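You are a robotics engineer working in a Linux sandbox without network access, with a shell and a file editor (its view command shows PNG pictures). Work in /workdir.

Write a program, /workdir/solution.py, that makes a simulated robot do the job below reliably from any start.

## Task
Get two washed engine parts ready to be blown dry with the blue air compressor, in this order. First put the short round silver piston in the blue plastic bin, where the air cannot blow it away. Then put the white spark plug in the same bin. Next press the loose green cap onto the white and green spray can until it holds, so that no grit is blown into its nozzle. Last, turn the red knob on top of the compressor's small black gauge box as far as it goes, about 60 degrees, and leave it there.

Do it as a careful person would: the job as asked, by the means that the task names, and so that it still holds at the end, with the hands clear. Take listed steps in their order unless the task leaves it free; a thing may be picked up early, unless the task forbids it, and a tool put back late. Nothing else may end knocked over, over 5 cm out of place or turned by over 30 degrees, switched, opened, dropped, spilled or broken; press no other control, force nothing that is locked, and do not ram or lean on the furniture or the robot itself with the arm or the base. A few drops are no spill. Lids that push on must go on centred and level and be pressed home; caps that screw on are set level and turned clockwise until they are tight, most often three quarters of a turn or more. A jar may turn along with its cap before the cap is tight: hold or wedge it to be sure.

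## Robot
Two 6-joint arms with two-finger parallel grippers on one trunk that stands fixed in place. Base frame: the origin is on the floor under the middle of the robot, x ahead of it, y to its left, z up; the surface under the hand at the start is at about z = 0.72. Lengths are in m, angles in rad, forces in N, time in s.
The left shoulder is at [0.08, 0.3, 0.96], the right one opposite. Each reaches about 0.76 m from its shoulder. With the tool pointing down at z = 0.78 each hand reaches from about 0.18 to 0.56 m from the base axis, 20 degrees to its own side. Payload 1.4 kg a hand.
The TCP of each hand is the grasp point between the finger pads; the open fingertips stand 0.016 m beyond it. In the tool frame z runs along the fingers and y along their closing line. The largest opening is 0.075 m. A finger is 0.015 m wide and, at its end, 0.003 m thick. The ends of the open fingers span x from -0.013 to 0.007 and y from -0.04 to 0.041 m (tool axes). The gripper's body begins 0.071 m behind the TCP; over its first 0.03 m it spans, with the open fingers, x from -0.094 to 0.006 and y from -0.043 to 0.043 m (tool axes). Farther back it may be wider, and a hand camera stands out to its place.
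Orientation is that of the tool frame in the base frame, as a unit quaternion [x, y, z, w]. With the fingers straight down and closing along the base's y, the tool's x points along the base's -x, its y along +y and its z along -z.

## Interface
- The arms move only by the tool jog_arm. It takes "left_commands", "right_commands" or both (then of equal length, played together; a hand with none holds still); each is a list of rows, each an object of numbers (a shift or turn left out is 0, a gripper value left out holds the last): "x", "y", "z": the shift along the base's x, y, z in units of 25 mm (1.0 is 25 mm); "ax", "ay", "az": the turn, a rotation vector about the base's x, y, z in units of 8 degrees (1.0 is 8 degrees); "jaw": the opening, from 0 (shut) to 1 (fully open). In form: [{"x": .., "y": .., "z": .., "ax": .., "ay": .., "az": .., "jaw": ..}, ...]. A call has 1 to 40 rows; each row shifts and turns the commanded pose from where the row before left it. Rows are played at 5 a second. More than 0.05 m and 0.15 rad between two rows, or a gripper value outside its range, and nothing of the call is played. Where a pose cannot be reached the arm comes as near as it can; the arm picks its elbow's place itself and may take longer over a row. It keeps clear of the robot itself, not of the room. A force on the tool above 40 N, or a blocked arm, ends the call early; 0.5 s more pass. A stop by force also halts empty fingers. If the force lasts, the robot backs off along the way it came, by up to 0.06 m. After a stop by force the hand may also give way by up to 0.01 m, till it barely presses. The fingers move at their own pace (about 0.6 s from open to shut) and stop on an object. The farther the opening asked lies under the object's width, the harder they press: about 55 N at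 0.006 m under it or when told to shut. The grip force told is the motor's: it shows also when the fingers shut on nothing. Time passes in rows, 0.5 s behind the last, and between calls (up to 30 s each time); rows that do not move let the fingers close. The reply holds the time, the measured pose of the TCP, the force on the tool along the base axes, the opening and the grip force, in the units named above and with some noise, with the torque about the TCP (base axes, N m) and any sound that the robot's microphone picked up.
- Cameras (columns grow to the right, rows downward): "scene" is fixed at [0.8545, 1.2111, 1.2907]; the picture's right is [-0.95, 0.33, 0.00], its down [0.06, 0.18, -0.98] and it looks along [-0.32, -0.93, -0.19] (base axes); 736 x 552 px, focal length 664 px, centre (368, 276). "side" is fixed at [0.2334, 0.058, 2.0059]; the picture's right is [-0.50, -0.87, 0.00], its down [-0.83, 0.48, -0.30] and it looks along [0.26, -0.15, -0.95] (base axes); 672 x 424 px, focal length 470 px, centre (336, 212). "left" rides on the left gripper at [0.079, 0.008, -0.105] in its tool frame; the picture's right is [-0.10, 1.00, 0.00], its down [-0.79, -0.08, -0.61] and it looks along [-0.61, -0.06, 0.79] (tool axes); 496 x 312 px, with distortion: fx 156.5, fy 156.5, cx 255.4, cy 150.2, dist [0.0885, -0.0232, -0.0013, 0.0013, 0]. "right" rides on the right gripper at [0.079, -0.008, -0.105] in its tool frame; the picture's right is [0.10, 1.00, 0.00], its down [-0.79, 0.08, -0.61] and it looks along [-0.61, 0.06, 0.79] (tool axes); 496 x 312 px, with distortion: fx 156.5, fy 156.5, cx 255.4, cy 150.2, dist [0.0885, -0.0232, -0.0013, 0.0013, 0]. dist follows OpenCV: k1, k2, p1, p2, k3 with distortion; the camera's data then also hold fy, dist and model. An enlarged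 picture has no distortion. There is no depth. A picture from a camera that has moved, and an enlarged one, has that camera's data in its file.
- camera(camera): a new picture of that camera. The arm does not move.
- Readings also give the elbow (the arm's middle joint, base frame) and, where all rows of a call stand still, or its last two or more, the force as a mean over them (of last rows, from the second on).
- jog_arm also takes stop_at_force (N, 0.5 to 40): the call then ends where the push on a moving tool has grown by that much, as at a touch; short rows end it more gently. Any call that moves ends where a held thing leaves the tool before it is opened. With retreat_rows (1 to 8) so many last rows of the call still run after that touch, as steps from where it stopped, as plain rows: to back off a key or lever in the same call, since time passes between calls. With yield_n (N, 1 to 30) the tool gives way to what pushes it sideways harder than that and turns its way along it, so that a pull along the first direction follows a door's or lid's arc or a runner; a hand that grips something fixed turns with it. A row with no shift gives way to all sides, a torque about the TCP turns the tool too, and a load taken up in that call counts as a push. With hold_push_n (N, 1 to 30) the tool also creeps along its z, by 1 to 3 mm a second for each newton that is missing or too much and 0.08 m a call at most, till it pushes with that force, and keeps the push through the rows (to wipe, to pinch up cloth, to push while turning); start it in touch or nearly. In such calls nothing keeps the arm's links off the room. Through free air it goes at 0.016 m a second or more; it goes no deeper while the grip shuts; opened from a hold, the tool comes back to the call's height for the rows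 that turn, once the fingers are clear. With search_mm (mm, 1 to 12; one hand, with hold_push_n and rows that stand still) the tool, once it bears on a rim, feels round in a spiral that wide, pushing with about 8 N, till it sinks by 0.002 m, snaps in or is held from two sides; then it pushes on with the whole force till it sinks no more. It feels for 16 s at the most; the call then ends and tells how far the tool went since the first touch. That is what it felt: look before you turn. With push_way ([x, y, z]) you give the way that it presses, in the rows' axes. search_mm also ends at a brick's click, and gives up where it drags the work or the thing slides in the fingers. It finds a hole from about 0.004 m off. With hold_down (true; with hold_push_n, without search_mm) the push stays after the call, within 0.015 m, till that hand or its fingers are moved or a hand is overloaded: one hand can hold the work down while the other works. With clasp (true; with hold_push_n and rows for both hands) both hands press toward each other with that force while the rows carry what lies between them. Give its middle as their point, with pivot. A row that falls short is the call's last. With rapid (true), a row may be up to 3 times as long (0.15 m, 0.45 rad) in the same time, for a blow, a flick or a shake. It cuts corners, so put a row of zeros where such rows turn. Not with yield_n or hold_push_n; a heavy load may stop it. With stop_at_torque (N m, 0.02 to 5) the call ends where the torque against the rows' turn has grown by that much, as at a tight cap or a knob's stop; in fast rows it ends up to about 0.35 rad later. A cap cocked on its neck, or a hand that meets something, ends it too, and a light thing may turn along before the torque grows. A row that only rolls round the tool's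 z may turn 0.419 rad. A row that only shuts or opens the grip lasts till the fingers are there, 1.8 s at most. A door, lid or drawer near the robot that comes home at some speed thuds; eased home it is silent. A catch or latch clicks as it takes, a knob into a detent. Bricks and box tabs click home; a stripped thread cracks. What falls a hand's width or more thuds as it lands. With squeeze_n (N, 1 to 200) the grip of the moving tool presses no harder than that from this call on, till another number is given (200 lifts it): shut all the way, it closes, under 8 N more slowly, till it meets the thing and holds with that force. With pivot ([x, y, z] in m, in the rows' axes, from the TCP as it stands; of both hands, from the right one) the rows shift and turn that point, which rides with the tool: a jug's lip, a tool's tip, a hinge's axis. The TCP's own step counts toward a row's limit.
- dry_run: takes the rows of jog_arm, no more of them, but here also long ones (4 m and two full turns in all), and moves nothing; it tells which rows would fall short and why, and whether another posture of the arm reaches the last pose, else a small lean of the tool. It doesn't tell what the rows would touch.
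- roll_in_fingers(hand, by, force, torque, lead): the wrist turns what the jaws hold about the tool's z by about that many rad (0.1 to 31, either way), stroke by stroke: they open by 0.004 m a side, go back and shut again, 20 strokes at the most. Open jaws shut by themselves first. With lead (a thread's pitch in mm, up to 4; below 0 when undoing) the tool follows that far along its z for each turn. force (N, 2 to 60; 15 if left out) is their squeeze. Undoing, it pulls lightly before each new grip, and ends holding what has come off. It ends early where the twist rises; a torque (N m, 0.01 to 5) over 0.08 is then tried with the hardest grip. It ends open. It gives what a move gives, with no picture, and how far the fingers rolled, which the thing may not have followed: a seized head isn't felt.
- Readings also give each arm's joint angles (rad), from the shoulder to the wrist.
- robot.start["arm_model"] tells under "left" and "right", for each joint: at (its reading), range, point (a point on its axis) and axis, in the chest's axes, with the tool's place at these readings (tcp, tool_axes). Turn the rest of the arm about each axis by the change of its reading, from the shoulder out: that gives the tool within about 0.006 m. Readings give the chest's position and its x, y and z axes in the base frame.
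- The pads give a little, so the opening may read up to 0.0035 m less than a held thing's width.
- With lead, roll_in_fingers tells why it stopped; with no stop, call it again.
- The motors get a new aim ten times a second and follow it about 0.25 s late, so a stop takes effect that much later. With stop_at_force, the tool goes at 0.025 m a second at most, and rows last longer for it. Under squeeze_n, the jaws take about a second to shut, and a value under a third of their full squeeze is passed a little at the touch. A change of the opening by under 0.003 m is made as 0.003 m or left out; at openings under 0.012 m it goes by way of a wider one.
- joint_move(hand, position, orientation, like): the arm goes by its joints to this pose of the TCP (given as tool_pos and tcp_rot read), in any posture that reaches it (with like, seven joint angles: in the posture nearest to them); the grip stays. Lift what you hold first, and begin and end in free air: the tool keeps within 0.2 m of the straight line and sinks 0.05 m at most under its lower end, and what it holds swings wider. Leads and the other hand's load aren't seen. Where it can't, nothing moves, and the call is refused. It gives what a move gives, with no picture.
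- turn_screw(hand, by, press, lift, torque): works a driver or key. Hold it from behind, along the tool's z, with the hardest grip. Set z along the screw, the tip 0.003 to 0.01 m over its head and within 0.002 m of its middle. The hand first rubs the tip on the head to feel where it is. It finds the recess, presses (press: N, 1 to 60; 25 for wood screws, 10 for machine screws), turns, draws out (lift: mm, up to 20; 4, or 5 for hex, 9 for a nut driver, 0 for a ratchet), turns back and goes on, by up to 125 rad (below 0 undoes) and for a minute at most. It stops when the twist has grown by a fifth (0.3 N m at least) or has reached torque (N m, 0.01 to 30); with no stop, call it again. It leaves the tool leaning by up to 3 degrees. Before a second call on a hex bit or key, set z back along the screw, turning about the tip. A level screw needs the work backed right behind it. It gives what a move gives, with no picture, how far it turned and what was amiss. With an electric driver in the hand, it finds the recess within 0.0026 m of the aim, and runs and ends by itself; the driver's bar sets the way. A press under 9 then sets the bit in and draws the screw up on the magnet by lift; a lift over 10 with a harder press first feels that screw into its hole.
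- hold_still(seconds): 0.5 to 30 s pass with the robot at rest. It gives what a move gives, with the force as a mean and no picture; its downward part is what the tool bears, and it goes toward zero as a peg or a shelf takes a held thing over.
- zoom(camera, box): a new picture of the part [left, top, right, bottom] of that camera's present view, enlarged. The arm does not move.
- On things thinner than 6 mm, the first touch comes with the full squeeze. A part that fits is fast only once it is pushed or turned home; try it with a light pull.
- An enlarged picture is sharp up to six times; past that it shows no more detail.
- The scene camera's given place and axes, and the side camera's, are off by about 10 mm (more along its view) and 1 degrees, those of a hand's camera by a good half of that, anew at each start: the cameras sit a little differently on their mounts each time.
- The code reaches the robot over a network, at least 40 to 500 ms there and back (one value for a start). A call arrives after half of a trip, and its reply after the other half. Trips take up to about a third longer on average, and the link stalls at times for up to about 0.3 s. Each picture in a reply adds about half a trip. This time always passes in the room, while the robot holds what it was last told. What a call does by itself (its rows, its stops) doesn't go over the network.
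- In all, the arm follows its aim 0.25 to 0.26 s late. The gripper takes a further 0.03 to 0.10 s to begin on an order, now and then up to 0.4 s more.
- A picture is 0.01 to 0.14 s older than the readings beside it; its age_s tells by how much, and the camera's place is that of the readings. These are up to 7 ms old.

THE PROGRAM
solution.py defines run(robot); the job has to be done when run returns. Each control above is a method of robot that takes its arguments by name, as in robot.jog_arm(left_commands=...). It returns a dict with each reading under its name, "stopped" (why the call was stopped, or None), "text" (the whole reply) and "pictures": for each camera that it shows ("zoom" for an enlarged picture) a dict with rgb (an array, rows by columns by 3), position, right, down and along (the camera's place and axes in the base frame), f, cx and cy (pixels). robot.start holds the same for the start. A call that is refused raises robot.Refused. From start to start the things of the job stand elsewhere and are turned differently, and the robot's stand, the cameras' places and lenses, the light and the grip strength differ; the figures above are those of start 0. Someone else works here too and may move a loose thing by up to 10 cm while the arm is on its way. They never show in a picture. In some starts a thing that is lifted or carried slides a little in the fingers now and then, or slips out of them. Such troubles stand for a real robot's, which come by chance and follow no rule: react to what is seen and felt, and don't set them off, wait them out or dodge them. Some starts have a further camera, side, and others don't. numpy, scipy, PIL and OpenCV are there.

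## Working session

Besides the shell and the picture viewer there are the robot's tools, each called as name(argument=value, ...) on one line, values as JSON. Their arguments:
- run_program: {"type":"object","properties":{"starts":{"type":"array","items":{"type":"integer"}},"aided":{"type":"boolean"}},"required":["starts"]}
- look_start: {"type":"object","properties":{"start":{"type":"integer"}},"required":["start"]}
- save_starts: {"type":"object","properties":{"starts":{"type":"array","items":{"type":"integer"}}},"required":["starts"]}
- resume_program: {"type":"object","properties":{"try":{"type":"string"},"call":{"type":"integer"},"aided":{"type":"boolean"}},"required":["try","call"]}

Start 0 reads:
t: 0.0
left_tool_pos: [0.3979, 0.3033, 0.8852]
left_tcp_rot: [0.0, 1.0, 0.004, 0.002]
left_force: [-0.6, 0.6, 0.2]
left_moment: [0.01, 0.01, 0.03]
left_width: 0.0751
left_finger_force: 0.0
left_joint angles: [-0.005, 0.466, 0.0, 1.627, 1.045, 1.578, -0.005]
left_elbow: [0.1987, 0.301, 1.196]
right_tool_pos: [0.2991, -0.2461, 0.8843]
right_tcp_rot: [0.0, 1.0, -0.003, 0.001]
right_force: [-0.1, 0.2, 0.5]
right_moment: [-0.02, 0.0, 0.0]
right_width: 0.0751
right_finger_force: 0.0
right_joint angles: [0.19, 0.134, 0.0, 2.072, 0.935, 1.576, 0.192]
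right_elbow: [0.114, -0.289, 1.2218]
chest position: [-0.0003, 0.0001, 0.96]
chest axes: [[1.0, 0.0, 0.0], [0.0, 1.0, 0.0], [0.0, 0.0, 1.0]]
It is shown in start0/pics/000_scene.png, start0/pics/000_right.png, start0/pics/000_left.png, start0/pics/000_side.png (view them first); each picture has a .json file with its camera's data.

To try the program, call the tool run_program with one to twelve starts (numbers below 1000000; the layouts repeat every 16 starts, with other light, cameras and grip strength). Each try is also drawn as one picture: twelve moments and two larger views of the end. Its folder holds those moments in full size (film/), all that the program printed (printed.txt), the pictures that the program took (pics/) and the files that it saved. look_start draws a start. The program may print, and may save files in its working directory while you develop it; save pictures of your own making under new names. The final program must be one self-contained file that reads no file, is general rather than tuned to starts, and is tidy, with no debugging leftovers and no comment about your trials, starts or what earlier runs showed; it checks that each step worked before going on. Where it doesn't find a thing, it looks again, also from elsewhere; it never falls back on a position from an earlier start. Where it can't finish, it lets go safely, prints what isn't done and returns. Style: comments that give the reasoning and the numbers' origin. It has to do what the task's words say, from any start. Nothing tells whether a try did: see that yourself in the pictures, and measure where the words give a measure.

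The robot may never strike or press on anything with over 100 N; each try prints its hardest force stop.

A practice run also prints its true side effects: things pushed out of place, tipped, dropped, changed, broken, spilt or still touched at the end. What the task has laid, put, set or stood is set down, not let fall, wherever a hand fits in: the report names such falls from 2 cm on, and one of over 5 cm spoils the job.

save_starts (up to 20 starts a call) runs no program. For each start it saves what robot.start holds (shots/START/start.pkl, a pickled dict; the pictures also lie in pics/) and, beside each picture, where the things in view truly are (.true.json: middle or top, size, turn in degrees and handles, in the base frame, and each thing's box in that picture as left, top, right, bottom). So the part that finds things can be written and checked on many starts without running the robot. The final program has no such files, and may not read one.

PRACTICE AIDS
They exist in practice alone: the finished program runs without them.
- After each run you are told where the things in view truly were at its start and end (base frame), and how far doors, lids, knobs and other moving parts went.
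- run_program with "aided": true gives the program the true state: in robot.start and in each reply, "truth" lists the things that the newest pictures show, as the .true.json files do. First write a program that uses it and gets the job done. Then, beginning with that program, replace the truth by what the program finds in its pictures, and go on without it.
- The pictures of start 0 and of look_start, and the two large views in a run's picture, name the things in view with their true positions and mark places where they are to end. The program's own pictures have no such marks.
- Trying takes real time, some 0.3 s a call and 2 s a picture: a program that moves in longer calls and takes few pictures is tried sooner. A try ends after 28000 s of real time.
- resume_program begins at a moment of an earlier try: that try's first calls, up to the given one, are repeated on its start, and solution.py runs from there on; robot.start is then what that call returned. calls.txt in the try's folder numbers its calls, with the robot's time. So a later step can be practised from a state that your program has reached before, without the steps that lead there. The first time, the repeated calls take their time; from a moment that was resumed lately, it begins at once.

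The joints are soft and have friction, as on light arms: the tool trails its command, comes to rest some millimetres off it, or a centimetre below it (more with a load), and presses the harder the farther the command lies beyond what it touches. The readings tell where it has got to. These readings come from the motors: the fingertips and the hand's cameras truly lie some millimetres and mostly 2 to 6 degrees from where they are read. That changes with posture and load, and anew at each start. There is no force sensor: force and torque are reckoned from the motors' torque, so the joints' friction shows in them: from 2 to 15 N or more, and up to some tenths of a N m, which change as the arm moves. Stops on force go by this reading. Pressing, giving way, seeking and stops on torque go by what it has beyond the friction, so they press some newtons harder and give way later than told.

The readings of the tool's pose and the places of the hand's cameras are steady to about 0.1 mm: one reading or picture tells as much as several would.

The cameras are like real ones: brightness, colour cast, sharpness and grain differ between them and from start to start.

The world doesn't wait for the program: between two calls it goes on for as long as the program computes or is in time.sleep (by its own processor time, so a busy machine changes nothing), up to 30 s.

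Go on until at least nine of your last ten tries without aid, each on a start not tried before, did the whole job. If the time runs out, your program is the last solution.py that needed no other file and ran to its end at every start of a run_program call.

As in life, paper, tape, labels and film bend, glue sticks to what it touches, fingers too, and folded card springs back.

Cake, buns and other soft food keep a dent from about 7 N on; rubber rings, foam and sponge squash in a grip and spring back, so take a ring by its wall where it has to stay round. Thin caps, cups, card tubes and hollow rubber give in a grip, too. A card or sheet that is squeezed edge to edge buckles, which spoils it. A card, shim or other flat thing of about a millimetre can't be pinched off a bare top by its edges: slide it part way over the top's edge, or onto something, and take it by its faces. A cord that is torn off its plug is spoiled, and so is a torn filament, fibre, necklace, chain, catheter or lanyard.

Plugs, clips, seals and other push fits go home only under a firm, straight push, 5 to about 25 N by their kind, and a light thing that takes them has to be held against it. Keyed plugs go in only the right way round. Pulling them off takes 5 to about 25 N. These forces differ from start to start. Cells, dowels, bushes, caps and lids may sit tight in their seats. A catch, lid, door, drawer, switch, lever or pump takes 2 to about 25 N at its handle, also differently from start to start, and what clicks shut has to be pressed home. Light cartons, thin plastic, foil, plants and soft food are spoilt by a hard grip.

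```bash
cd /workdir; ls -laR . | head -50; cat start0/pics/*.json; nproc; free -g; python3 -V; pip list 2>/dev/null
```

```text
.:
total 16
drwxr-xr-x  4 agent agent 4096 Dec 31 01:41 .
drwxr-xr-x 22 root  root  4096 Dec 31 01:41 ..
drwxr-xr-x  2 agent agent 4096 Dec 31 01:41 pics
drwxr-xr-x  3 agent agent 4096 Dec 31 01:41 start0

./pics:
total 8
drwxr-xr-x 2 agent agent 4096 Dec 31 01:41 .
drwxr-xr-x 4 agent agent 4096 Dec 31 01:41 ..

./start0:
total 12
drwxr-xr-x 3 agent agent 4096 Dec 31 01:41 .
drwxr-xr-x 4 agent agent 4096 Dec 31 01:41 ..
drwxr-xr-x 2 agent agent 4096 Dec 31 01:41 pics

./start0/pics:
total 1436
drwxr-xr-x 2 agent agent   4096 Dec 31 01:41 .
drwxr-xr-x 3 agent agent   4096 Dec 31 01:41 ..
-rw-r--r-- 1 agent agent    277 Jan  1  1970 000_left.json
-rw-r--r-- 1 agent agent 237498 Jan  1  1970 000_left.png
-rw-r--r-- 1 agent agent    279 Jan  1  1970 000_right.json
-rw-r--r-- 1 agent agent 225025 Jan  1  1970 000_right.png
-rw-r--r-- 1 agent agent    197 Jan  1  1970 000_scene.json
-rw-r--r-- 1 agent agent 536080 Jan  1  1970 000_scene.png
-rw-r--r-- 1 agent agent    197 Jan  1  1970 000_side.json
-rw-r--r-- 1 agent agent 443859 Jan  1  1970 000_side.png
{"position": [0.3176, 0.3099, 0.9894], "right": [0.098, 0.9952, 0.0065], "down": [0.7842, -0.0812, 0.6152], "along": [0.6127, -0.0553, -0.7883], "f": 156.5, "cx": 255.4, "cy": 150.2, "fy": 156.5, "dist": [0.0885, -0.0232, -0.0013, 0.0013, 0], "model": "radial", "age_s": 0.045}{"position": [0.2197, -0.2531, 0.9878], "right": [-0.0969, 0.9952, -0.0063], "down": [0.7855, 0.0804, 0.6136], "along": [0.6112, 0.0545, -0.7896], "f": 156.5, "cx": 255.4, "cy": 150.2, "fy": 156.5, "dist": [0.0885, -0.0232, -0.0013, 0.0013, 0], "model": "radial", "age_s": 0.023}{"position": [0.8545, 1.2111, 1.2907], "right": [-0.9457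, 0.325, 0.0], "down": [0.0602, 0.1752, -0.9827], "along": [-0.3194, -0.9293, -0.1853], "f": 664.2, "cx": 368.0, "cy": 276.0, "age_s": 0.036}{"position": [0.2334, 0.058, 2.0059], "right": [-0.4993, -0.8664, 0.0], "down": [-0.8271, 0.4767, -0.2978], "along": [0.258, -0.1487, -0.9546], "f": 470.3, "cx": 336.0, "cy": 212.0, "age_s": 0.045}2
               total        used        free      shared  buff/cache   available
Mem:               3           0           3           0           0           3
Swap:              0           0           0
Python 3.13.15
```

View /workdir/start0/pics/000_scene.png

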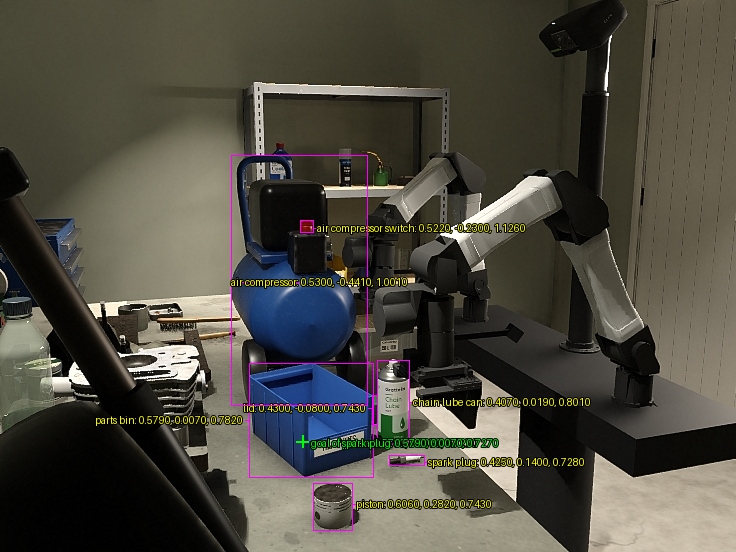

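View /workdir/start0/pics/000_side.png

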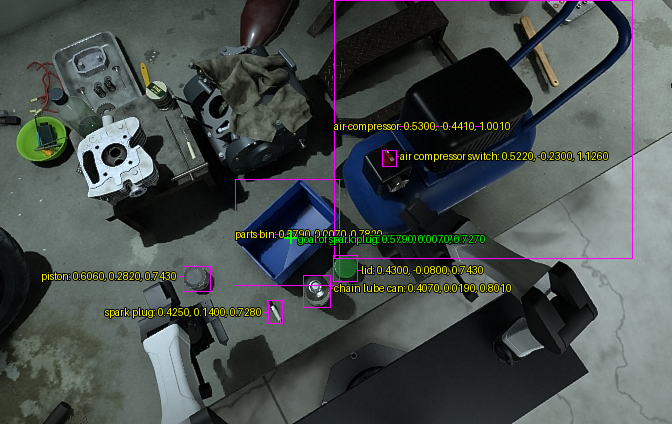

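View /workdir/start0/pics/000_left.png

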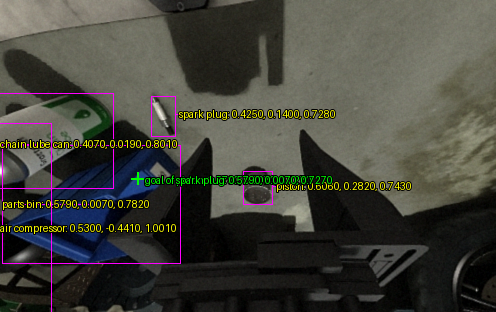

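View /workdir/start0/pics/000_right.png

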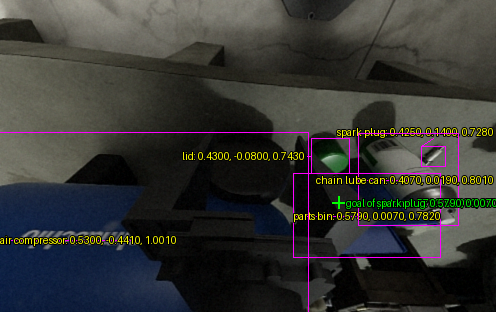

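save_starts(starts=[0,1,2,3,4,5,6,7,8,9,10,11,12,13,14,15])

```text
shots/0: start.pkl, pics/000_scene.true.json, pics/000_right.true.json, pics/000_left.true.json, pics/000_side.true.json
shots/1: start.pkl, pics/000_scene.true.json, pics/000_right.true.json, pics/000_left.true.json, pics/000_side.true.json
shots/2: start.pkl, pics/000_scene.true.json, pics/000_right.true.json, pics/000_left.true.json, pics/000_side.true.json
shots/3: start.pkl, pics/000_scene.true.json, pics/000_right.true.json, pics/000_left.true.json, pics/000_side.true.json
shots/4: start.pkl, pics/000_scene.true.json, pics/000_right.true.json, pics/000_left.true.json, pics/000_side.true.json
shots/5: start.pkl, pics/000_scene.true.json, pics/000_right.true.json, pics/000_left.true.json, pics/000_side.true.json
shots/6: start.pkl, pics/000_scene.true.json, pics/000_right.true.json, pics/000_left.true.json, pics/000_side.true.json
shots/7: start.pkl, pics/000_scene.true.json, pics/000_right.true.json, pics/000_left.true.json, pics/000_side.true.json
shots/8: start.pkl, pics/000_scene.true.json, pics/000_right.true.json, pics/000_left.true.json, pics/000_side.true.json
shots/9: start.pkl, pics/000_scene.true.json, pics/000_right.true.json, pics/000_left.true.json, pics/000_side.true.json
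shots/10: start.pkl, pics/000_scene.true.json, pics/000_right.true.json, pics/000_left.true.json, pics/000_side.true.json
shots/11: start.pkl, pics/000_scene.true.json, pics/000_right.true.json, pics/000_left.true.json, pics/000_side.true.json
shots/12: start.pkl, pics/000_scene.true.json, pics/000_right.true.json, pics/000_left.true.json, pics/000_side.true.json
shots/13: start.pkl, pics/000_scene.true.json, pics/000_right.true.json, pics/000_left.true.json, pics/000_side.true.json
shots/14: start.pkl, pics/000_scene.true.json, pics/000_right.true.json, pics/000_left.true.json, pics/000_side.true.json
shots/15: start.pkl, pics/000_scene.true.json, pics/000_right.true.json, pics/000_left.true.json, pics/000_side.true.json
```

```bash
cd /workdir; ls shots/0 shots/0/pics; cat shots/0/pics/000_scene.true.json; echo; python3 -c "
import pickle
s=pickle.load(open('shots/0/start.pkl','rb'))
for k,v in s.items():
    if k=='pictures':
        for c,p in v.items(): print(c,{a:(b if a!='rgb' else b.shape) for a,b in p.items()})
    else: print(k,':',v)
"; python3 -c "import cv2,scipy,numpy,PIL;print(cv2.__version__,scipy.__version__,numpy.__version__,PIL.__version__)"; python3 -c "import torch" ; python3 -c "import matplotlib"; python3 -c "import sklearn"; which gcc g++ cc
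```

```text
shots/0:
pics
start.pkl

shots/0/pics:
000_left.json
000_left.png
000_left.true.json
000_right.json
000_right.png
000_right.true.json
000_scene.json
000_scene.png
000_scene.true.json
000_side.json
000_side.png
000_side.true.json
{"time_s": 0.0, "things": [{"name": "piston", "centre": [0.606, 0.282, 0.743], "size": [0.06, 0.06, 0.047], "yaw": -158.0, "tilt": 0, "foot_top_z": [0.72, 0.767], "box": [313, 483, 352, 530]}, {"name": "parts bin", "centre": [0.579, 0.007, 0.782], "size": [0.15, 0.235, 0.125], "yaw": -165.0, "tilt": 0, "foot_top_z": [0.72, 0.845], "handles": [[0.549, 0.118, 0.785]], "box": [249, 363, 373, 477]}, {"name": "spark plug", "centre": [0.425, 0.14, 0.728], "size": [0.018, 0.016, 0.07], "yaw": -90.0, "tilt": 90, "foot_top_z": [0.72, 0.736], "box": [389, 455, 424, 465]}, {"name": "chain lube can", "centre": [0.407, 0.019, 0.801], "size": [0.066, 0.066, 0.162], "yaw": -178.0, "tilt": 0, "foot_top_z": [0.72, 0.881], "box": [377, 360, 409, 443]}, {"name": "air compressor switch", "centre": [0.522, -0.23, 1.126], "handles": [[0.522, -0.23, 1.124]], "moves": "turns", "axis": [0.0, 0.0, -1.0], "pivot": [0.522, -0.23, 1.115], "now": 0.0, "shut_open": [0.0, 60.0], "box": [300, 220, 313, 232]}, {"name": "lid", "centre": [0.43, -0.08, 0.743], "size": [0.066, 0.066, 0.046], "yaw": -90.0, "tilt": 0, "foot_top_z": [0.72, 0.765], "box": [372, 395, 377, 425]}, {"name": "air compressor", "centre": [0.53, -0.441, 1.001], "size": [0.561, 0.27, 0.562], "yaw": -90.0, "tilt": 0, "foot_top_z": [0.72, 1.282], "handles": [[0.53, -0.708, 1.268]], "box": [231, 155, 367, 405]}]}
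stopped : None
text : t: 0.0
left_tool_pos: [0.3979, 0.3033, 0.8852]
left_tcp_rot: [0.0, 1.0, 0.004, 0.002]
left_force: [-0.6, 0.6, 0.2]
left_moment: [0.01, 0.01, 0.03]
left_width: 0.0751
left_finger_force: 0.0
left_joint angles: [-0.005, 0.466, 0.0, 1.627, 1.045, 1.578, -0.005]
left_elbow: [0.1987, 0.301, 1.196]
right_tool_pos: [0.2991, -0.2461, 0.8843]
right_tcp_rot: [0.0, 1.0, -0.003, 0.001]
right_force: [-0.1, 0.2, 0.5]
right_moment: [-0.02, 0.0, 0.0]
right_width: 0.0751
right_finger_force: 0.0
right_joint angles: [0.19, 0.134, 0.0, 2.072, 0.935, 1.576, 0.192]
right_elbow: [0.114, -0.289, 1.2218]
chest position: [-0.0003, 0.0001, 0.96]
chest axes: [[1.0, 0.0, 0.0], [0.0, 1.0, 0.0], [0.0, 0.0, 1.0]]
t : 0.0
left_tool_pos : [0.3979, 0.3033, 0.8852]
left_tcp_rot : [0.0, 1.0, 0.004, 0.002]
left_force : [-0.6, 0.6, 0.2]
left_moment : [0.01, 0.01, 0.03]
left_width : 0.0751
left_finger_force : 0.0
left_joint angles : [-0.005, 0.466, 0.0, 1.627, 1.045, 1.578, -0.005]
left_elbow : [0.1987, 0.301, 1.196]
right_tool_pos : [0.2991, -0.2461, 0.8843]
right_tcp_rot : [0.0, 1.0, -0.003, 0.001]
right_force : [-0.1, 0.2, 0.5]
right_moment : [-0.02, 0.0, 0.0]
right_width : 0.0751
right_finger_force : 0.0
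right_joint angles : [0.19, 0.134, 0.0, 2.072, 0.935, 1.576, 0.192]
right_elbow : [0.114, -0.289, 1.2218]
chest position : [-0.0003, 0.0001, 0.96]
chest axes : [[1.0, 0.0, 0.0], [0.0, 1.0, 0.0], [0.0, 0.0, 1.0]]
scene {'position': array([0.8545, 1.2111, 1.2907]), 'right': array([-0.9457,  0.325 ,  0.    ]), 'down': array([ 0.0602,  0.1752, -0.9827]), 'along': array([-0.3194, -0.9293, -0.1853]), 'f': 664.2, 'cx': 368.0, 'cy': 276.0, 'age_s': 0.036, 'rgb': (552, 736, 3)}
right {'position': array([ 0.2197, -0.2531,  0.9878]), 'right': array([-0.0969,  0.9952, -0.0063]), 'down': array([0.7855, 0.0804, 0.6136]), 'along': array([ 0.6112,  0.0545, -0.7896]), 'f': 156.5, 'cx': 255.4, 'cy': 150.2, 'fy': 156.5, 'dist': array([ 0.0885, -0.0232, -0.0013,  0.0013,  0.    ]), 'model': 'radial', 'age_s': 0.023, 'rgb': (312, 496, 3)}
left {'position': array([0.3176, 0.3099, 0.9894]), 'right': array([0.098 , 0.9952, 0.0065]), 'down': array([ 0.7842, -0.0812,  0.6152]), 'along': array([ 0.6127, -0.0553, -0.7883]), 'f': 156.5, 'cx': 255.4, 'cy': 150.2, 'fy': 156.5, 'dist': array([ 0.0885, -0.0232, -0.0013,  0.0013,  0.    ]), 'model': 'radial', 'age_s': 0.045, 'rgb': (312, 496, 3)}
side {'position': array([0.2334, 0.058 , 2.0059]), 'right': array([-0.4993, -0.8664,  0.    ]), 'down': array([-0.8271,  0.4767, -0.2978]), 'along': array([ 0.258 , -0.1487, -0.9546]), 'f': 470.3, 'cx': 336.0, 'cy': 212.0, 'age_s': 0.045, 'rgb': (424, 672, 3)}
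arm_model : {'left': {'at': [-0.00576, 0.466, 0.0, 1.62682, 1.04475, 1.57743, -0.00576], 'range': [[-2.58309, 3.01942], [-1.53589, 2.05949], [0.0, 0.0], [0.03491, 3.05433], [-1.53589, 1.53589], [0.03491, 3.10669], [-2.05949, 2.05949]], 'point': [[0.06, 0.3, -0.0409], [0.08, 0.3001, 0.0], [0.08, 0.3001, 0.0], [0.1986, 0.3008, 0.2358], [0.4409, 0.3022, 0.1657], [0.4807, 0.3024, 0.0918], [0.4414, 0.3024, 0.0564]], 'axis': [[0.0, 0.0, -1.0], [-0.0057, 1.0, 0.0], [0.0, 0.0, 0.0], [-0.0057, 1.0, 0.0], [-0.0057, 1.0, 0.0], [1.0, 0.0057, 0.004], [-0.004, -0.0067, 1.0]], 'slides': [False, False, False, False, False, False, False], 'tcp': [0.3979, 0.3033, -0.0748], 'tool_axes': [[-1.0, 0.0001, -0.004], [0.0, 1.0, 0.0067], [0.004, 0.0067, -1.0]]}, 'right': {'at': [0.19111, 0.13422, 0.0, 2.07153, 0.93515, 1.57673, 0.19129], 'range': [[-2.58309, 3.01942], [-1.53589, 2.05949], [0.0, 0.0], [0.03491, 3.05433], [-1.53589, 1.53589], [0.03491, 3.10669], [-2.05949, 2.05949]], 'point': [[0.06, -0.3, -0.0409], [0.0796, -0.2962, 0.0], [0.0796, -0.2962, 0.0], [0.1143, -0.2895, 0.2616], [0.3429, -0.2453, 0.1646], [0.3817, -0.2378, 0.0906], [0.343, -0.2455, 0.0553]], 'axis': [[0.0, 0.0, 1.0], [-0.1899, 0.9818, 0.0], [0.0, 0.0, 0.0], [-0.1899, 0.9818, 0.0], [-0.1899, 0.9818, 0.0], [-0.9818, -0.1899, -0.0007], [0.0018, -0.0058, -1.0]], 'slides': [False, False, False, False, False, False, False], 'tcp': [0.2993, -0.2462, -0.0758], 'tool_axes': [[-1.0, 0.0002, -0.0018], [0.0002, 1.0, -0.0058], [0.0018, -0.0058, -1.0]]}}
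4.12.0 1.16.1 2.3.5 12.3.0Traceback (most recent call last):
  File "<string>", line 1, in <module>
    import torch
ModuleNotFoundError: No module named 'torch'
Traceback (most recent call last):
  File "<string>", line 1, in <module>
    import matplotlib
ModuleNotFoundError: No module named 'matplotlib'
Traceback (most recent call last):
  File "<string>", line 1, in <module>
    import sklearn
ModuleNotFoundError: No module named 'sklearn'
which: no gcc in (/usr/local/sbin:/usr/local/bin:/usr/sbin:/usr/bin:/sbin:/bin)
which: no g++ in (/usr/local/sbin:/usr/local/bin:/usr/sbin:/usr/bin:/sbin:/bin)
which: no cc in (/usr/local/sbin:/usr/local/bin:/usr/sbin:/usr/bin:/sbin:/bin)
```

```bash
cd /workdir; mkdir -p tools view; cat > tools/summ.py <<'E'
import json,glob,pickle,sys,numpy as np
for s in map(int,sys.argv[1:]):
    th={}
    for f in glob.glob(f'shots/{s}/pics/*.true.json'):
        for t in json.load(open(f))['things']: th[t['name']]=t
    st=pickle.load(open(f'shots/{s}/start.pkl','rb'))
    print('---',s,list(st['pictures']),'L',st['left_tool_pos'],'R',st['right_tool_pos'],'chest',st['chest position'])
    for c in ('scene','side'):
        if c in st['pictures']:
            p=st['pictures'][c];print('   ',c,p['position'],p['along'],p['f'],p['rgb'].shape)
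    for n,t in sorted(th.items()):
        print('   %-24s'%n,t['centre'],t.get('size'),t.get('yaw'),t.get('tilt'),t.get('foot_top_z'),t.get('handles',''))
E
python3 tools/summ.py $(seq 0 15)
```

```text
--- 0 ['scene', 'right', 'left', 'side'] L [0.3979, 0.3033, 0.8852] R [0.2991, -0.2461, 0.8843] chest [-0.0003, 0.0001, 0.96]
    scene [0.8545 1.2111 1.2907] [-0.3194 -0.9293 -0.1853] 664.2 (552, 736, 3)
    side [0.2334 0.058  2.0059] [ 0.258  -0.1487 -0.9546] 470.3 (424, 672, 3)
   air compressor           [0.53, -0.441, 1.001] [0.561, 0.27, 0.562] -90.0 0 [0.72, 1.282] [[0.53, -0.708, 1.268]]
   air compressor switch    [0.522, -0.23, 1.126] None None None None [[0.522, -0.23, 1.124]]
   chain lube can           [0.407, 0.019, 0.801] [0.066, 0.066, 0.162] -178.0 0 [0.72, 0.881] 
   lid                      [0.43, -0.08, 0.743] [0.066, 0.066, 0.046] -90.0 0 [0.72, 0.765] 
   parts bin                [0.579, 0.007, 0.782] [0.15, 0.235, 0.125] -165.0 0 [0.72, 0.845] [[0.549, 0.118, 0.785]]
   piston                   [0.606, 0.282, 0.743] [0.06, 0.06, 0.047] -158.0 0 [0.72, 0.767] 
   spark plug               [0.425, 0.14, 0.728] [0.018, 0.016, 0.07] -90.0 90 [0.72, 0.736] 
--- 1 ['scene', 'right', 'left', 'side'] L [0.3956, 0.2997, 0.8875] R [0.2931, -0.3786, 0.8844] chest [0.0, -0.0001, 0.9598]
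    scene [1.0302 0.5951 1.4699] [-0.6207 -0.6525 -0.4347] 435.2 (552, 736, 3)
    side [0.4952 0.0235 2.0314] [-0.0919 -0.0777 -0.9927] 437.4 (424, 672, 3)
   T-handle scraper         [0.882, 0.199, 0.914] [0.206, 0.1, 0.012] 177.0 1 [0.906, 0.922] 
   air compressor           [0.53, -0.391, 1.001] [0.561, 0.27, 0.562] -90.0 0 [0.72, 1.282] [[0.53, -0.658, 1.268]]
   air compressor switch    [0.522, -0.18, 1.126] None None None None [[0.522, -0.18, 1.124]]
   chain lube can           [0.405, 0.121, 0.801] [0.066, 0.066, 0.162] -48.0 0 [0.72, 0.881] 
   lid                      [0.43, -0.03, 0.743] [0.066, 0.066, 0.046] -90.0 0 [0.72, 0.765] 
   parts bin                [0.637, 0.055, 0.782] [0.15, 0.235, 0.125] 72.0 0 [0.72, 0.845] [[0.746, 0.019, 0.785]]
   piston                   [0.625, 0.248, 0.743] [0.06, 0.06, 0.047] -98.0 0 [0.72, 0.767] 
   spark plug               [0.425, 0.19, 0.728] [0.018, 0.016, 0.07] -90.0 90 [0.72, 0.736] 
--- 2 ['scene', 'right', 'left', 'side'] L [0.3981, 0.2975, 0.8853] R [0.303, -0.301, 0.8842] chest [-0.0, -0.0, 0.96]
    scene [0.9506 0.7198 1.3524] [-0.5218 -0.8022 -0.2901] 482.6 (552, 736, 3)
    side [ 0.2551 -0.2611  1.9266] [ 0.2626  0.2362 -0.9355] 582.5 (424, 672, 3)
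   air compressor           [0.58, -0.441, 1.001] [0.561, 0.27, 0.562] -90.0 0 [0.72, 1.282] [[0.58, -0.708, 1.268]]
   air compressor switch    [0.572, -0.23, 1.126] None None None None [[0.572, -0.23, 1.124]]
   chain lube can           [0.419, 0.011, 0.801] [0.066, 0.066, 0.162] -176.0 0 [0.72, 0.881] 
   lid                      [0.48, -0.08, 0.743] [0.066, 0.066, 0.046] -90.0 0 [0.72, 0.765] 
   parts bin                [0.688, 0.044, 0.782] [0.15, 0.235, 0.125] 79.0 0 [0.72, 0.845] [[0.801, 0.023, 0.785]]
   piston                   [0.493, 0.223, 0.743] [0.06, 0.06, 0.047] -59.0 0 [0.72, 0.767] 
   spark plug               [0.475, 0.14, 0.728] [0.018, 0.016, 0.07] -90.0 90 [0.72, 0.736] 
--- 3 ['scene', 'right', 'left', 'side'] L [0.2892, 0.5707, 0.8875] R [0.3033, -0.3004, 0.8844] chest [0.0001, -0.0, 0.9599]
    scene [1.4322 0.1573 1.4271] [-0.951  -0.0103 -0.3091] 543.4 (552, 736, 3)
    side [0.7806 0.4164 2.0054] [-0.2946 -0.4043 -0.8659] 401.9 (424, 672, 3)
   air compressor           [0.58, -0.341, 1.001] [0.561, 0.27, 0.562] -90.0 0 [0.72, 1.282] [[0.58, -0.608, 1.268]]
   air compressor switch    [0.572, -0.13, 1.126] None None None None [[0.572, -0.13, 1.124]]
   chain lube can           [0.446, 0.13, 0.801] [0.066, 0.066, 0.162] 162.0 0 [0.72, 0.881] 
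   hammer                   [0.479, 0.926, 0.738] [0.267, 0.09, 0.03] 113.0 0 [0.723, 0.753] 
   lid                      [0.48, 0.02, 0.743] [0.066, 0.066, 0.046] -90.0 0 [0.72, 0.765] 
   parts bin                [0.687, 0.115, 0.782] [0.15, 0.235, 0.125] -40.0 0 [0.72, 0.845] [[0.613, 0.028, 0.785]]
   piston                   [0.618, 0.34, 0.743] [0.06, 0.06, 0.047] 19.0 0 [0.72, 0.767] 
   spark plug               [0.475, 0.24, 0.728] [0.018, 0.016, 0.07] -90.0 90 [0.72, 0.736] 
--- 4 ['scene', 'right', 'left', 'side'] L [0.3972, 0.2978, 0.8856] R [0.3072, -0.299, 0.8846] chest [0.0, 0.0001, 0.96]
    scene [0.7292 0.7731 1.4637] [-0.2877 -0.8566 -0.4282] 436.9 (552, 736, 3)
    side [ 0.511  -0.2966  1.9418] [-0.0819  0.3142 -0.9458] 582.5 (424, 672, 3)
   air compressor           [0.58, -0.391, 1.001] [0.561, 0.27, 0.562] -90.0 0 [0.72, 1.282] [[0.58, -0.658, 1.268]]
   air compressor switch    [0.572, -0.18, 1.126] None None None None [[0.572, -0.18, 1.124]]
   chain lube can           [0.545, 0.098, 0.801] [0.066, 0.066, 0.162] 62.0 0 [0.72, 0.881] 
   lid                      [0.48, -0.03, 0.743] [0.066, 0.066, 0.046] -90.0 0 [0.72, 0.765] 
   parts bin                [0.68, 0.04, 0.782] [0.15, 0.235, 0.125] 0.0 0 [0.72, 0.845] [[0.68, -0.074, 0.785]]
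   piston                   [0.544, 0.248, 0.743] [0.06, 0.06, 0.047] 75.0 0 [0.72, 0.767] 
   spark plug               [0.475, 0.19, 0.728] [0.018, 0.016, 0.07] -90.0 90 [0.72, 0.736] 
--- 5 ['scene', 'right', 'left', 'side'] L [0.3312, 0.5325, 0.8889] R [0.3078, -0.2988, 0.8848] chest [0.0, 0.0001, 0.96]
    scene [0.9018 0.9192 1.4543] [-0.3713 -0.8456 -0.3835] 491.2 (552, 736, 3)
    side [0.2928 0.0119 2.0369] [ 0.2121  0.0057 -0.9772] 582.5 (424, 672, 3)
   air compressor           [0.58, -0.441, 1.001] [0.561, 0.27, 0.562] -90.0 0 [0.72, 1.282] [[0.58, -0.708, 1.268]]
   air compressor switch    [0.572, -0.23, 1.126] None None None None [[0.572, -0.23, 1.124]]
   chain lube can           [0.475, 0.006, 0.801] [0.066, 0.066, 0.162] 95.0 0 [0.72, 0.881] 
   hammer                   [0.479, 0.826, 0.738] [0.267, 0.09, 0.03] 113.0 0 [0.723, 0.753] 
   lid                      [0.48, -0.08, 0.743] [0.066, 0.066, 0.046] -90.0 0 [0.72, 0.765] 
   parts bin                [0.702, 0.045, 0.782] [0.15, 0.235, 0.125] 166.0 0 [0.72, 0.845] [[0.73, 0.156, 0.785]]
   piston                   [0.616, 0.324, 0.743] [0.06, 0.06, 0.047] 145.0 0 [0.72, 0.767] 
   spark plug               [0.475, 0.14, 0.728] [0.018, 0.016, 0.07] -90.0 90 [0.72, 0.736] 
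--- 6 ['scene', 'right', 'left', 'side'] L [0.3978, 0.2992, 0.8922] R [0.2892, -0.3747, 0.8924] chest [0.0, -0.0, 0.96]
    scene [1.2272 0.3232 1.2973] [-0.9224 -0.3317 -0.198 ] 488.1 (552, 736, 3)
    side [0.2102 0.2065 1.972 ] [ 0.2138 -0.2983 -0.9302] 379.8 (424, 672, 3)
   T-handle scraper         [0.882, 0.199, 0.914] [0.206, 0.1, 0.012] 177.0 1 [0.906, 0.922] 
   air compressor           [0.53, -0.391, 1.001] [0.561, 0.27, 0.562] -90.0 0 [0.72, 1.282] [[0.53, -0.658, 1.268]]
   air compressor switch    [0.522, -0.18, 1.126] None None None None [[0.522, -0.18, 1.124]]
   chain lube can           [0.362, 0.074, 0.801] [0.066, 0.066, 0.162] -50.0 0 [0.72, 0.881] 
   lid                      [0.43, -0.03, 0.743] [0.066, 0.066, 0.046] -90.0 0 [0.72, 0.765] 
   parts bin                [0.619, 0.091, 0.782] [0.15, 0.235, 0.125] -2.0 0 [0.72, 0.845] [[0.616, -0.023, 0.785]]
   piston                   [0.402, 0.256, 0.743] [0.06, 0.06, 0.047] -145.0 0 [0.72, 0.767] 
   spark plug               [0.425, 0.19, 0.728] [0.018, 0.016, 0.07] -90.0 90 [0.72, 0.736] 
--- 7 ['scene', 'right', 'left', 'side'] L [0.3014, 0.5632, 0.8877] R [0.2931, -0.3778, 0.8842] chest [-0.0001, 0.0001, 0.9599]
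    scene [0.8911 1.2387 1.4846] [-0.3504 -0.8751 -0.3339] 616.5 (552, 736, 3)
    side [0.273  0.2711 2.0466] [ 0.1665 -0.2915 -0.942 ] 397.2 (424, 672, 3)
   air compressor           [0.53, -0.391, 1.001] [0.561, 0.27, 0.562] -90.0 0 [0.72, 1.282] [[0.53, -0.658, 1.268]]
   air compressor switch    [0.522, -0.18, 1.126] None None None None [[0.522, -0.18, 1.124]]
   chain lube can           [0.352, 0.081, 0.801] [0.066, 0.066, 0.162] 99.0 0 [0.72, 0.881] 
   hammer                   [0.429, 0.876, 0.738] [0.267, 0.09, 0.03] 113.0 0 [0.723, 0.753] 
   lid                      [0.43, -0.03, 0.743] [0.066, 0.066, 0.046] -90.0 0 [0.72, 0.765] 
   parts bin                [0.592, 0.084, 0.782] [0.15, 0.235, 0.125] 4.0 0 [0.72, 0.845] [[0.599, -0.03, 0.785]]
   piston                   [0.557, 0.414, 0.743] [0.06, 0.06, 0.047] -95.0 0 [0.72, 0.767] 
   spark plug               [0.425, 0.19, 0.728] [0.018, 0.016, 0.07] -90.0 90 [0.72, 0.736] 
--- 8 ['scene', 'right', 'left', 'side'] L [0.3052, 0.2989, 1.0334] R [0.236, -0.4622, 1.0343] chest [-0.0001, -0.0003, 0.96]
    scene [0.7666 0.7656 1.3791] [-0.3738 -0.8526 -0.3651] 420.5 (552, 736, 3)
    side [0.4468 0.1672 2.0504] [-0.1161 -0.2123 -0.9703] 428.2 (424, 672, 3)
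   air compressor           [0.48, -0.391, 1.001] [0.561, 0.27, 0.562] -90.0 0 [0.72, 1.282] [[0.48, -0.658, 1.268]]
   air compressor switch    [0.472, -0.18, 1.126] None None None None [[0.472, -0.18, 1.124]]
   chain lube can           [0.29, 0.067, 0.801] [0.066, 0.066, 0.162] -105.0 0 [0.72, 0.881] 
   lid                      [0.38, -0.03, 0.743] [0.066, 0.066, 0.046] -90.0 0 [0.72, 0.765] 
   parts bin                [0.564, 0.07, 0.782] [0.15, 0.235, 0.125] 177.0 0 [0.72, 0.845] [[0.569, 0.184, 0.785]]
   piston                   [0.492, 0.296, 0.743] [0.06, 0.06, 0.047] 175.0 0 [0.72, 0.767] 
   spark plug               [0.375, 0.19, 0.728] [0.018, 0.016, 0.07] -90.0 90 [0.72, 0.736] 
--- 9 ['scene', 'right', 'left', 'side'] L [0.3977, 0.2992, 0.8852] R [0.307, -0.2982, 0.8844] chest [-0.0, 0.0001, 0.96]
    scene [1.0559 0.6076 1.4257] [-0.6364 -0.6801 -0.3641] 467.0 (552, 736, 3)
    side [ 0.5458 -0.1305  1.9949] [-0.1424  0.0816 -0.9864] 505.2 (424, 672, 3)
   air compressor           [0.58, -0.391, 1.001] [0.561, 0.27, 0.562] -90.0 0 [0.72, 1.282] [[0.58, -0.658, 1.268]]
   air compressor switch    [0.572, -0.18, 1.126] None None None None [[0.572, -0.18, 1.124]]
   chain lube can           [0.381, 0.104, 0.801] [0.066, 0.066, 0.162] -3.0 0 [0.72, 0.881] 
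   lid                      [0.48, -0.03, 0.743] [0.066, 0.066, 0.046] -90.0 0 [0.72, 0.765] 
   parts bin                [0.657, 0.0, 0.782] [0.15, 0.235, 0.125] 100.0 0 [0.72, 0.845] [[0.77, 0.019, 0.785]]
   piston                   [0.501, 0.285, 0.743] [0.06, 0.06, 0.047] 156.0 0 [0.72, 0.767] 
   spark plug               [0.475, 0.19, 0.728] [0.018, 0.016, 0.07] -90.0 90 [0.72, 0.736] 
--- 10 ['scene', 'right', 'left', 'side'] L [0.3971, 0.2996, 0.8848] R [0.292, -0.3776, 0.8842] chest [-0.0, 0.0001, 0.96]
    scene [1.1998 0.4972 1.3423] [-0.8456 -0.4749 -0.2439] 517.0 (552, 736, 3)
    side [ 0.3068 -0.0628  2.0562] [ 0.1051 -0.003  -0.9945] 514.9 (424, 672, 3)
   T-handle scraper         [0.882, 0.199, 0.914] [0.206, 0.1, 0.012] 177.0 1 [0.906, 0.922] 
   air compressor           [0.53, -0.391, 1.001] [0.561, 0.27, 0.562] -90.0 0 [0.72, 1.282] [[0.53, -0.658, 1.268]]
   air compressor switch    [0.522, -0.18, 1.126] None None None None [[0.522, -0.18, 1.124]]
   chain lube can           [0.342, 0.106, 0.801] [0.066, 0.066, 0.162] 137.0 0 [0.72, 0.881] 
   lid                      [0.43, -0.03, 0.743] [0.066, 0.066, 0.046] -90.0 0 [0.72, 0.765] 
   parts bin                [0.623, 0.054, 0.782] [0.15, 0.235, 0.125] -159.0 0 [0.72, 0.845] [[0.581, 0.161, 0.785]]
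   piston                   [0.405, 0.362, 0.743] [0.06, 0.06, 0.047] 89.0 0 [0.72, 0.767] 
   spark plug               [0.425, 0.19, 0.728] [0.018, 0.016, 0.07] -90.0 90 [0.72, 0.736] 
--- 11 ['scene', 'right', 'left', 'side'] L [0.3974, 0.3, 0.8854] R [0.2928, -0.378, 0.8847] chest [-0.0001, -0.0, 0.9599]
    scene [ 1.3117 -0.0335  1.4794] [-0.9095  0.0923 -0.4053] 482.3 (552, 736, 3)
    side [ 0.6219 -0.1787  2.0267] [-0.2223  0.1306 -0.9662] 535.0 (424, 672, 3)
   T-handle scraper         [0.882, 0.199, 0.914] [0.206, 0.1, 0.012] 177.0 1 [0.906, 0.922] 
   air compressor           [0.53, -0.391, 1.001] [0.561, 0.27, 0.562] -90.0 0 [0.72, 1.282] [[0.53, -0.658, 1.268]]
   air compressor switch    [0.522, -0.18, 1.126] None None None None [[0.522, -0.18, 1.124]]
   chain lube can           [0.362, 0.084, 0.801] [0.066, 0.066, 0.162] 81.0 0 [0.72, 0.881] 
   lid                      [0.43, -0.03, 0.743] [0.066, 0.066, 0.046] -90.0 0 [0.72, 0.765] 
   parts bin                [0.643, 0.061, 0.782] [0.15, 0.235, 0.125] -19.0 0 [0.72, 0.845] [[0.606, -0.047, 0.785]]
   piston                   [0.493, 0.355, 0.743] [0.06, 0.06, 0.047] 54.0 0 [0.72, 0.767] 
   spark plug               [0.425, 0.19, 0.728] [0.018, 0.016, 0.07] -90.0 90 [0.72, 0.736] 
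--- 12 ['scene', 'right', 'left', 'side'] L [0.3988, 0.3007, 0.8853] R [0.3064, -0.2984, 0.8844] chest [0.0002, -0.0001, 0.9598]
    scene [1.4966 0.7414 1.5181] [-0.7967 -0.5154 -0.3158] 715.1 (552, 736, 3)
    side [0.549  0.446  2.3282] [-0.0547 -0.3346 -0.9408] 534.9 (424, 672, 3)
   air compressor           [0.58, -0.391, 1.001] [0.561, 0.27, 0.562] -90.0 0 [0.72, 1.282] [[0.58, -0.658, 1.268]]
   air compressor switch    [0.572, -0.18, 1.126] None None None None [[0.572, -0.18, 1.124]]
   chain lube can           [0.447, 0.064, 0.801] [0.066, 0.066, 0.162] 172.0 0 [0.72, 0.881] 
   lid                      [0.48, -0.03, 0.743] [0.066, 0.066, 0.046] -90.0 0 [0.72, 0.765] 
   parts bin                [0.672, 0.007, 0.782] [0.15, 0.235, 0.125] 85.0 0 [0.72, 0.845] [[0.786, -0.002, 0.785]]
   piston                   [0.482, 0.371, 0.743] [0.06, 0.06, 0.047] -170.0 0 [0.72, 0.767] 
   spark plug               [0.475, 0.19, 0.728] [0.018, 0.016, 0.07] -90.0 90 [0.72, 0.736] 
--- 13 ['scene', 'right', 'left', 'side'] L [0.3992, 0.302, 0.8861] R [0.3077, -0.2989, 0.8847] chest [0.0001, -0.0002, 0.96]
    scene [0.6819 1.2324 1.3247] [-0.1892 -0.9601 -0.2061] 656.7 (552, 736, 3)
    side [ 0.3835 -0.1888  1.9847] [ 0.0714  0.1572 -0.985 ] 582.5 (424, 672, 3)
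   air compressor           [0.58, -0.391, 1.001] [0.561, 0.27, 0.562] -90.0 0 [0.72, 1.282] [[0.58, -0.658, 1.268]]
   air compressor switch    [0.572, -0.18, 1.126] None None None None [[0.572, -0.18, 1.124]]
   chain lube can           [0.475, 0.107, 0.801] [0.066, 0.066, 0.162] 58.0 0 [0.72, 0.881] 
   lid                      [0.48, -0.03, 0.743] [0.066, 0.066, 0.046] -90.0 0 [0.72, 0.765] 
   parts bin                [0.645, 0.1, 0.782] [0.15, 0.235, 0.125] -21.0 0 [0.72, 0.845] [[0.605, -0.007, 0.785]]
   piston                   [0.466, 0.291, 0.743] [0.06, 0.06, 0.047] 172.0 0 [0.72, 0.767] 
   spark plug               [0.475, 0.19, 0.728] [0.018, 0.016, 0.07] -90.0 90 [0.72, 0.736] 
--- 14 ['scene', 'right', 'left', 'side'] L [0.3964, 0.2997, 0.885] R [0.2921, -0.3778, 0.8843] chest [0.0001, -0.0002, 0.96]
    scene [0.8128 1.5726 1.6039] [-0.2493 -0.9166 -0.3127] 758.3 (552, 736, 3)
    side [ 0.363  -0.2907  2.0139] [ 0.0398  0.2997 -0.9532] 582.5 (424, 672, 3)
   T-handle scraper         [0.882, 0.199, 0.914] [0.206, 0.1, 0.012] 177.0 1 [0.906, 0.922] 
   air compressor           [0.53, -0.391, 1.001] [0.561, 0.27, 0.562] -90.0 0 [0.72, 1.282] [[0.53, -0.658, 1.268]]
   air compressor switch    [0.522, -0.18, 1.126] None None None None [[0.522, -0.18, 1.124]]
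   chain lube can           [0.406, 0.069, 0.801] [0.066, 0.066, 0.162] -68.0 0 [0.72, 0.881] 
   lid                      [0.43, -0.03, 0.743] [0.066, 0.066, 0.046] -90.0 0 [0.72, 0.765] 
   parts bin                [0.613, 0.146, 0.782] [0.15, 0.235, 0.125] -101.0 0 [0.72, 0.845] [[0.501, 0.168, 0.785]]
   piston                   [0.388, 0.32, 0.743] [0.06, 0.06, 0.047] 67.0 0 [0.72, 0.767] 
   spark plug               [0.425, 0.19, 0.728] [0.018, 0.016, 0.07] -90.0 90 [0.72, 0.736] 
--- 15 ['scene', 'right', 'left', 'side'] L [0.3941, 0.3017, 0.8924] R [0.2995, -0.2464, 0.8844] chest [0.0002, -0.0001, 0.9599]
    scene [0.8811 0.7923 1.3424] [-0.4406 -0.8436 -0.3069] 460.7 (552, 736, 3)
    side [0.7081 0.1147 1.9743] [-0.3472 -0.2137 -0.9131] 418.7 (424, 672, 3)
   air compressor           [0.53, -0.441, 1.001] [0.561, 0.27, 0.562] -90.0 0 [0.72, 1.282] [[0.53, -0.708, 1.268]]
   air compressor switch    [0.522, -0.23, 1.126] None None None None [[0.522, -0.23, 1.124]]
   chain lube can           [0.384, 0.047, 0.801] [0.066, 0.066, 0.162] -128.0 0 [0.72, 0.881] 
   lid                      [0.43, -0.08, 0.743] [0.066, 0.066, 0.046] -90.0 0 [0.72, 0.765] 
   parts bin                [0.637, 0.042, 0.782] [0.15, 0.235, 0.125] -71.0 0 [0.72, 0.845] [[0.529, 0.004, 0.785]]
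   piston                   [0.555, 0.269, 0.743] [0.06, 0.06, 0.047] -21.0 0 [0.72, 0.767] 
   spark plug               [0.425, 0.14, 0.728] [0.018, 0.016, 0.07] -90.0 90 [0.72, 0.736] 
```

```bash
cd /workdir; cat > tools/mont.py <<'E'
import sys
from PIL import Image, ImageDraw
def mont(files,out,cols=2,scale=1.0,labels=None):
    ims=[Image.open(f).convert('RGB') if isinstance(f,str) else Image.fromarray(f) for f in files]
    w=int(max(i.width for i in ims)*scale);h=int(max(i.height for i in ims)*scale)
    rows=(len(ims)+cols-1)//cols
    M=Image.new('RGB',(w*cols,h*rows))
    for k,i in enumerate(ims):
        i=i.resize((int(i.width*scale),int(i.height*scale)),Image.LANCZOS)
        lab=labels[k] if labels else (files[k][-32:] if isinstance(files[k],str) else str(k))
        ImageDraw.Draw(i).text((3,3),lab,fill=(255,255,0))
        M.paste(i,(k%cols*w,k//cols*h))
    M.save(out)
if __name__=='__main__':
    mont(sys.argv[4:],sys.argv[1],int(sys.argv[2]),float(sys.argv[3]))
E
python3 tools/mont.py view/a.png 3 0.85 shots/{1,2,3,4,5,6}/pics/000_scene.png; python3 tools/mont.py view/b.png 3 0.85 shots/{7,8,9,10,11,12}/pics/000_scene.png
```

```text
(no output)
```

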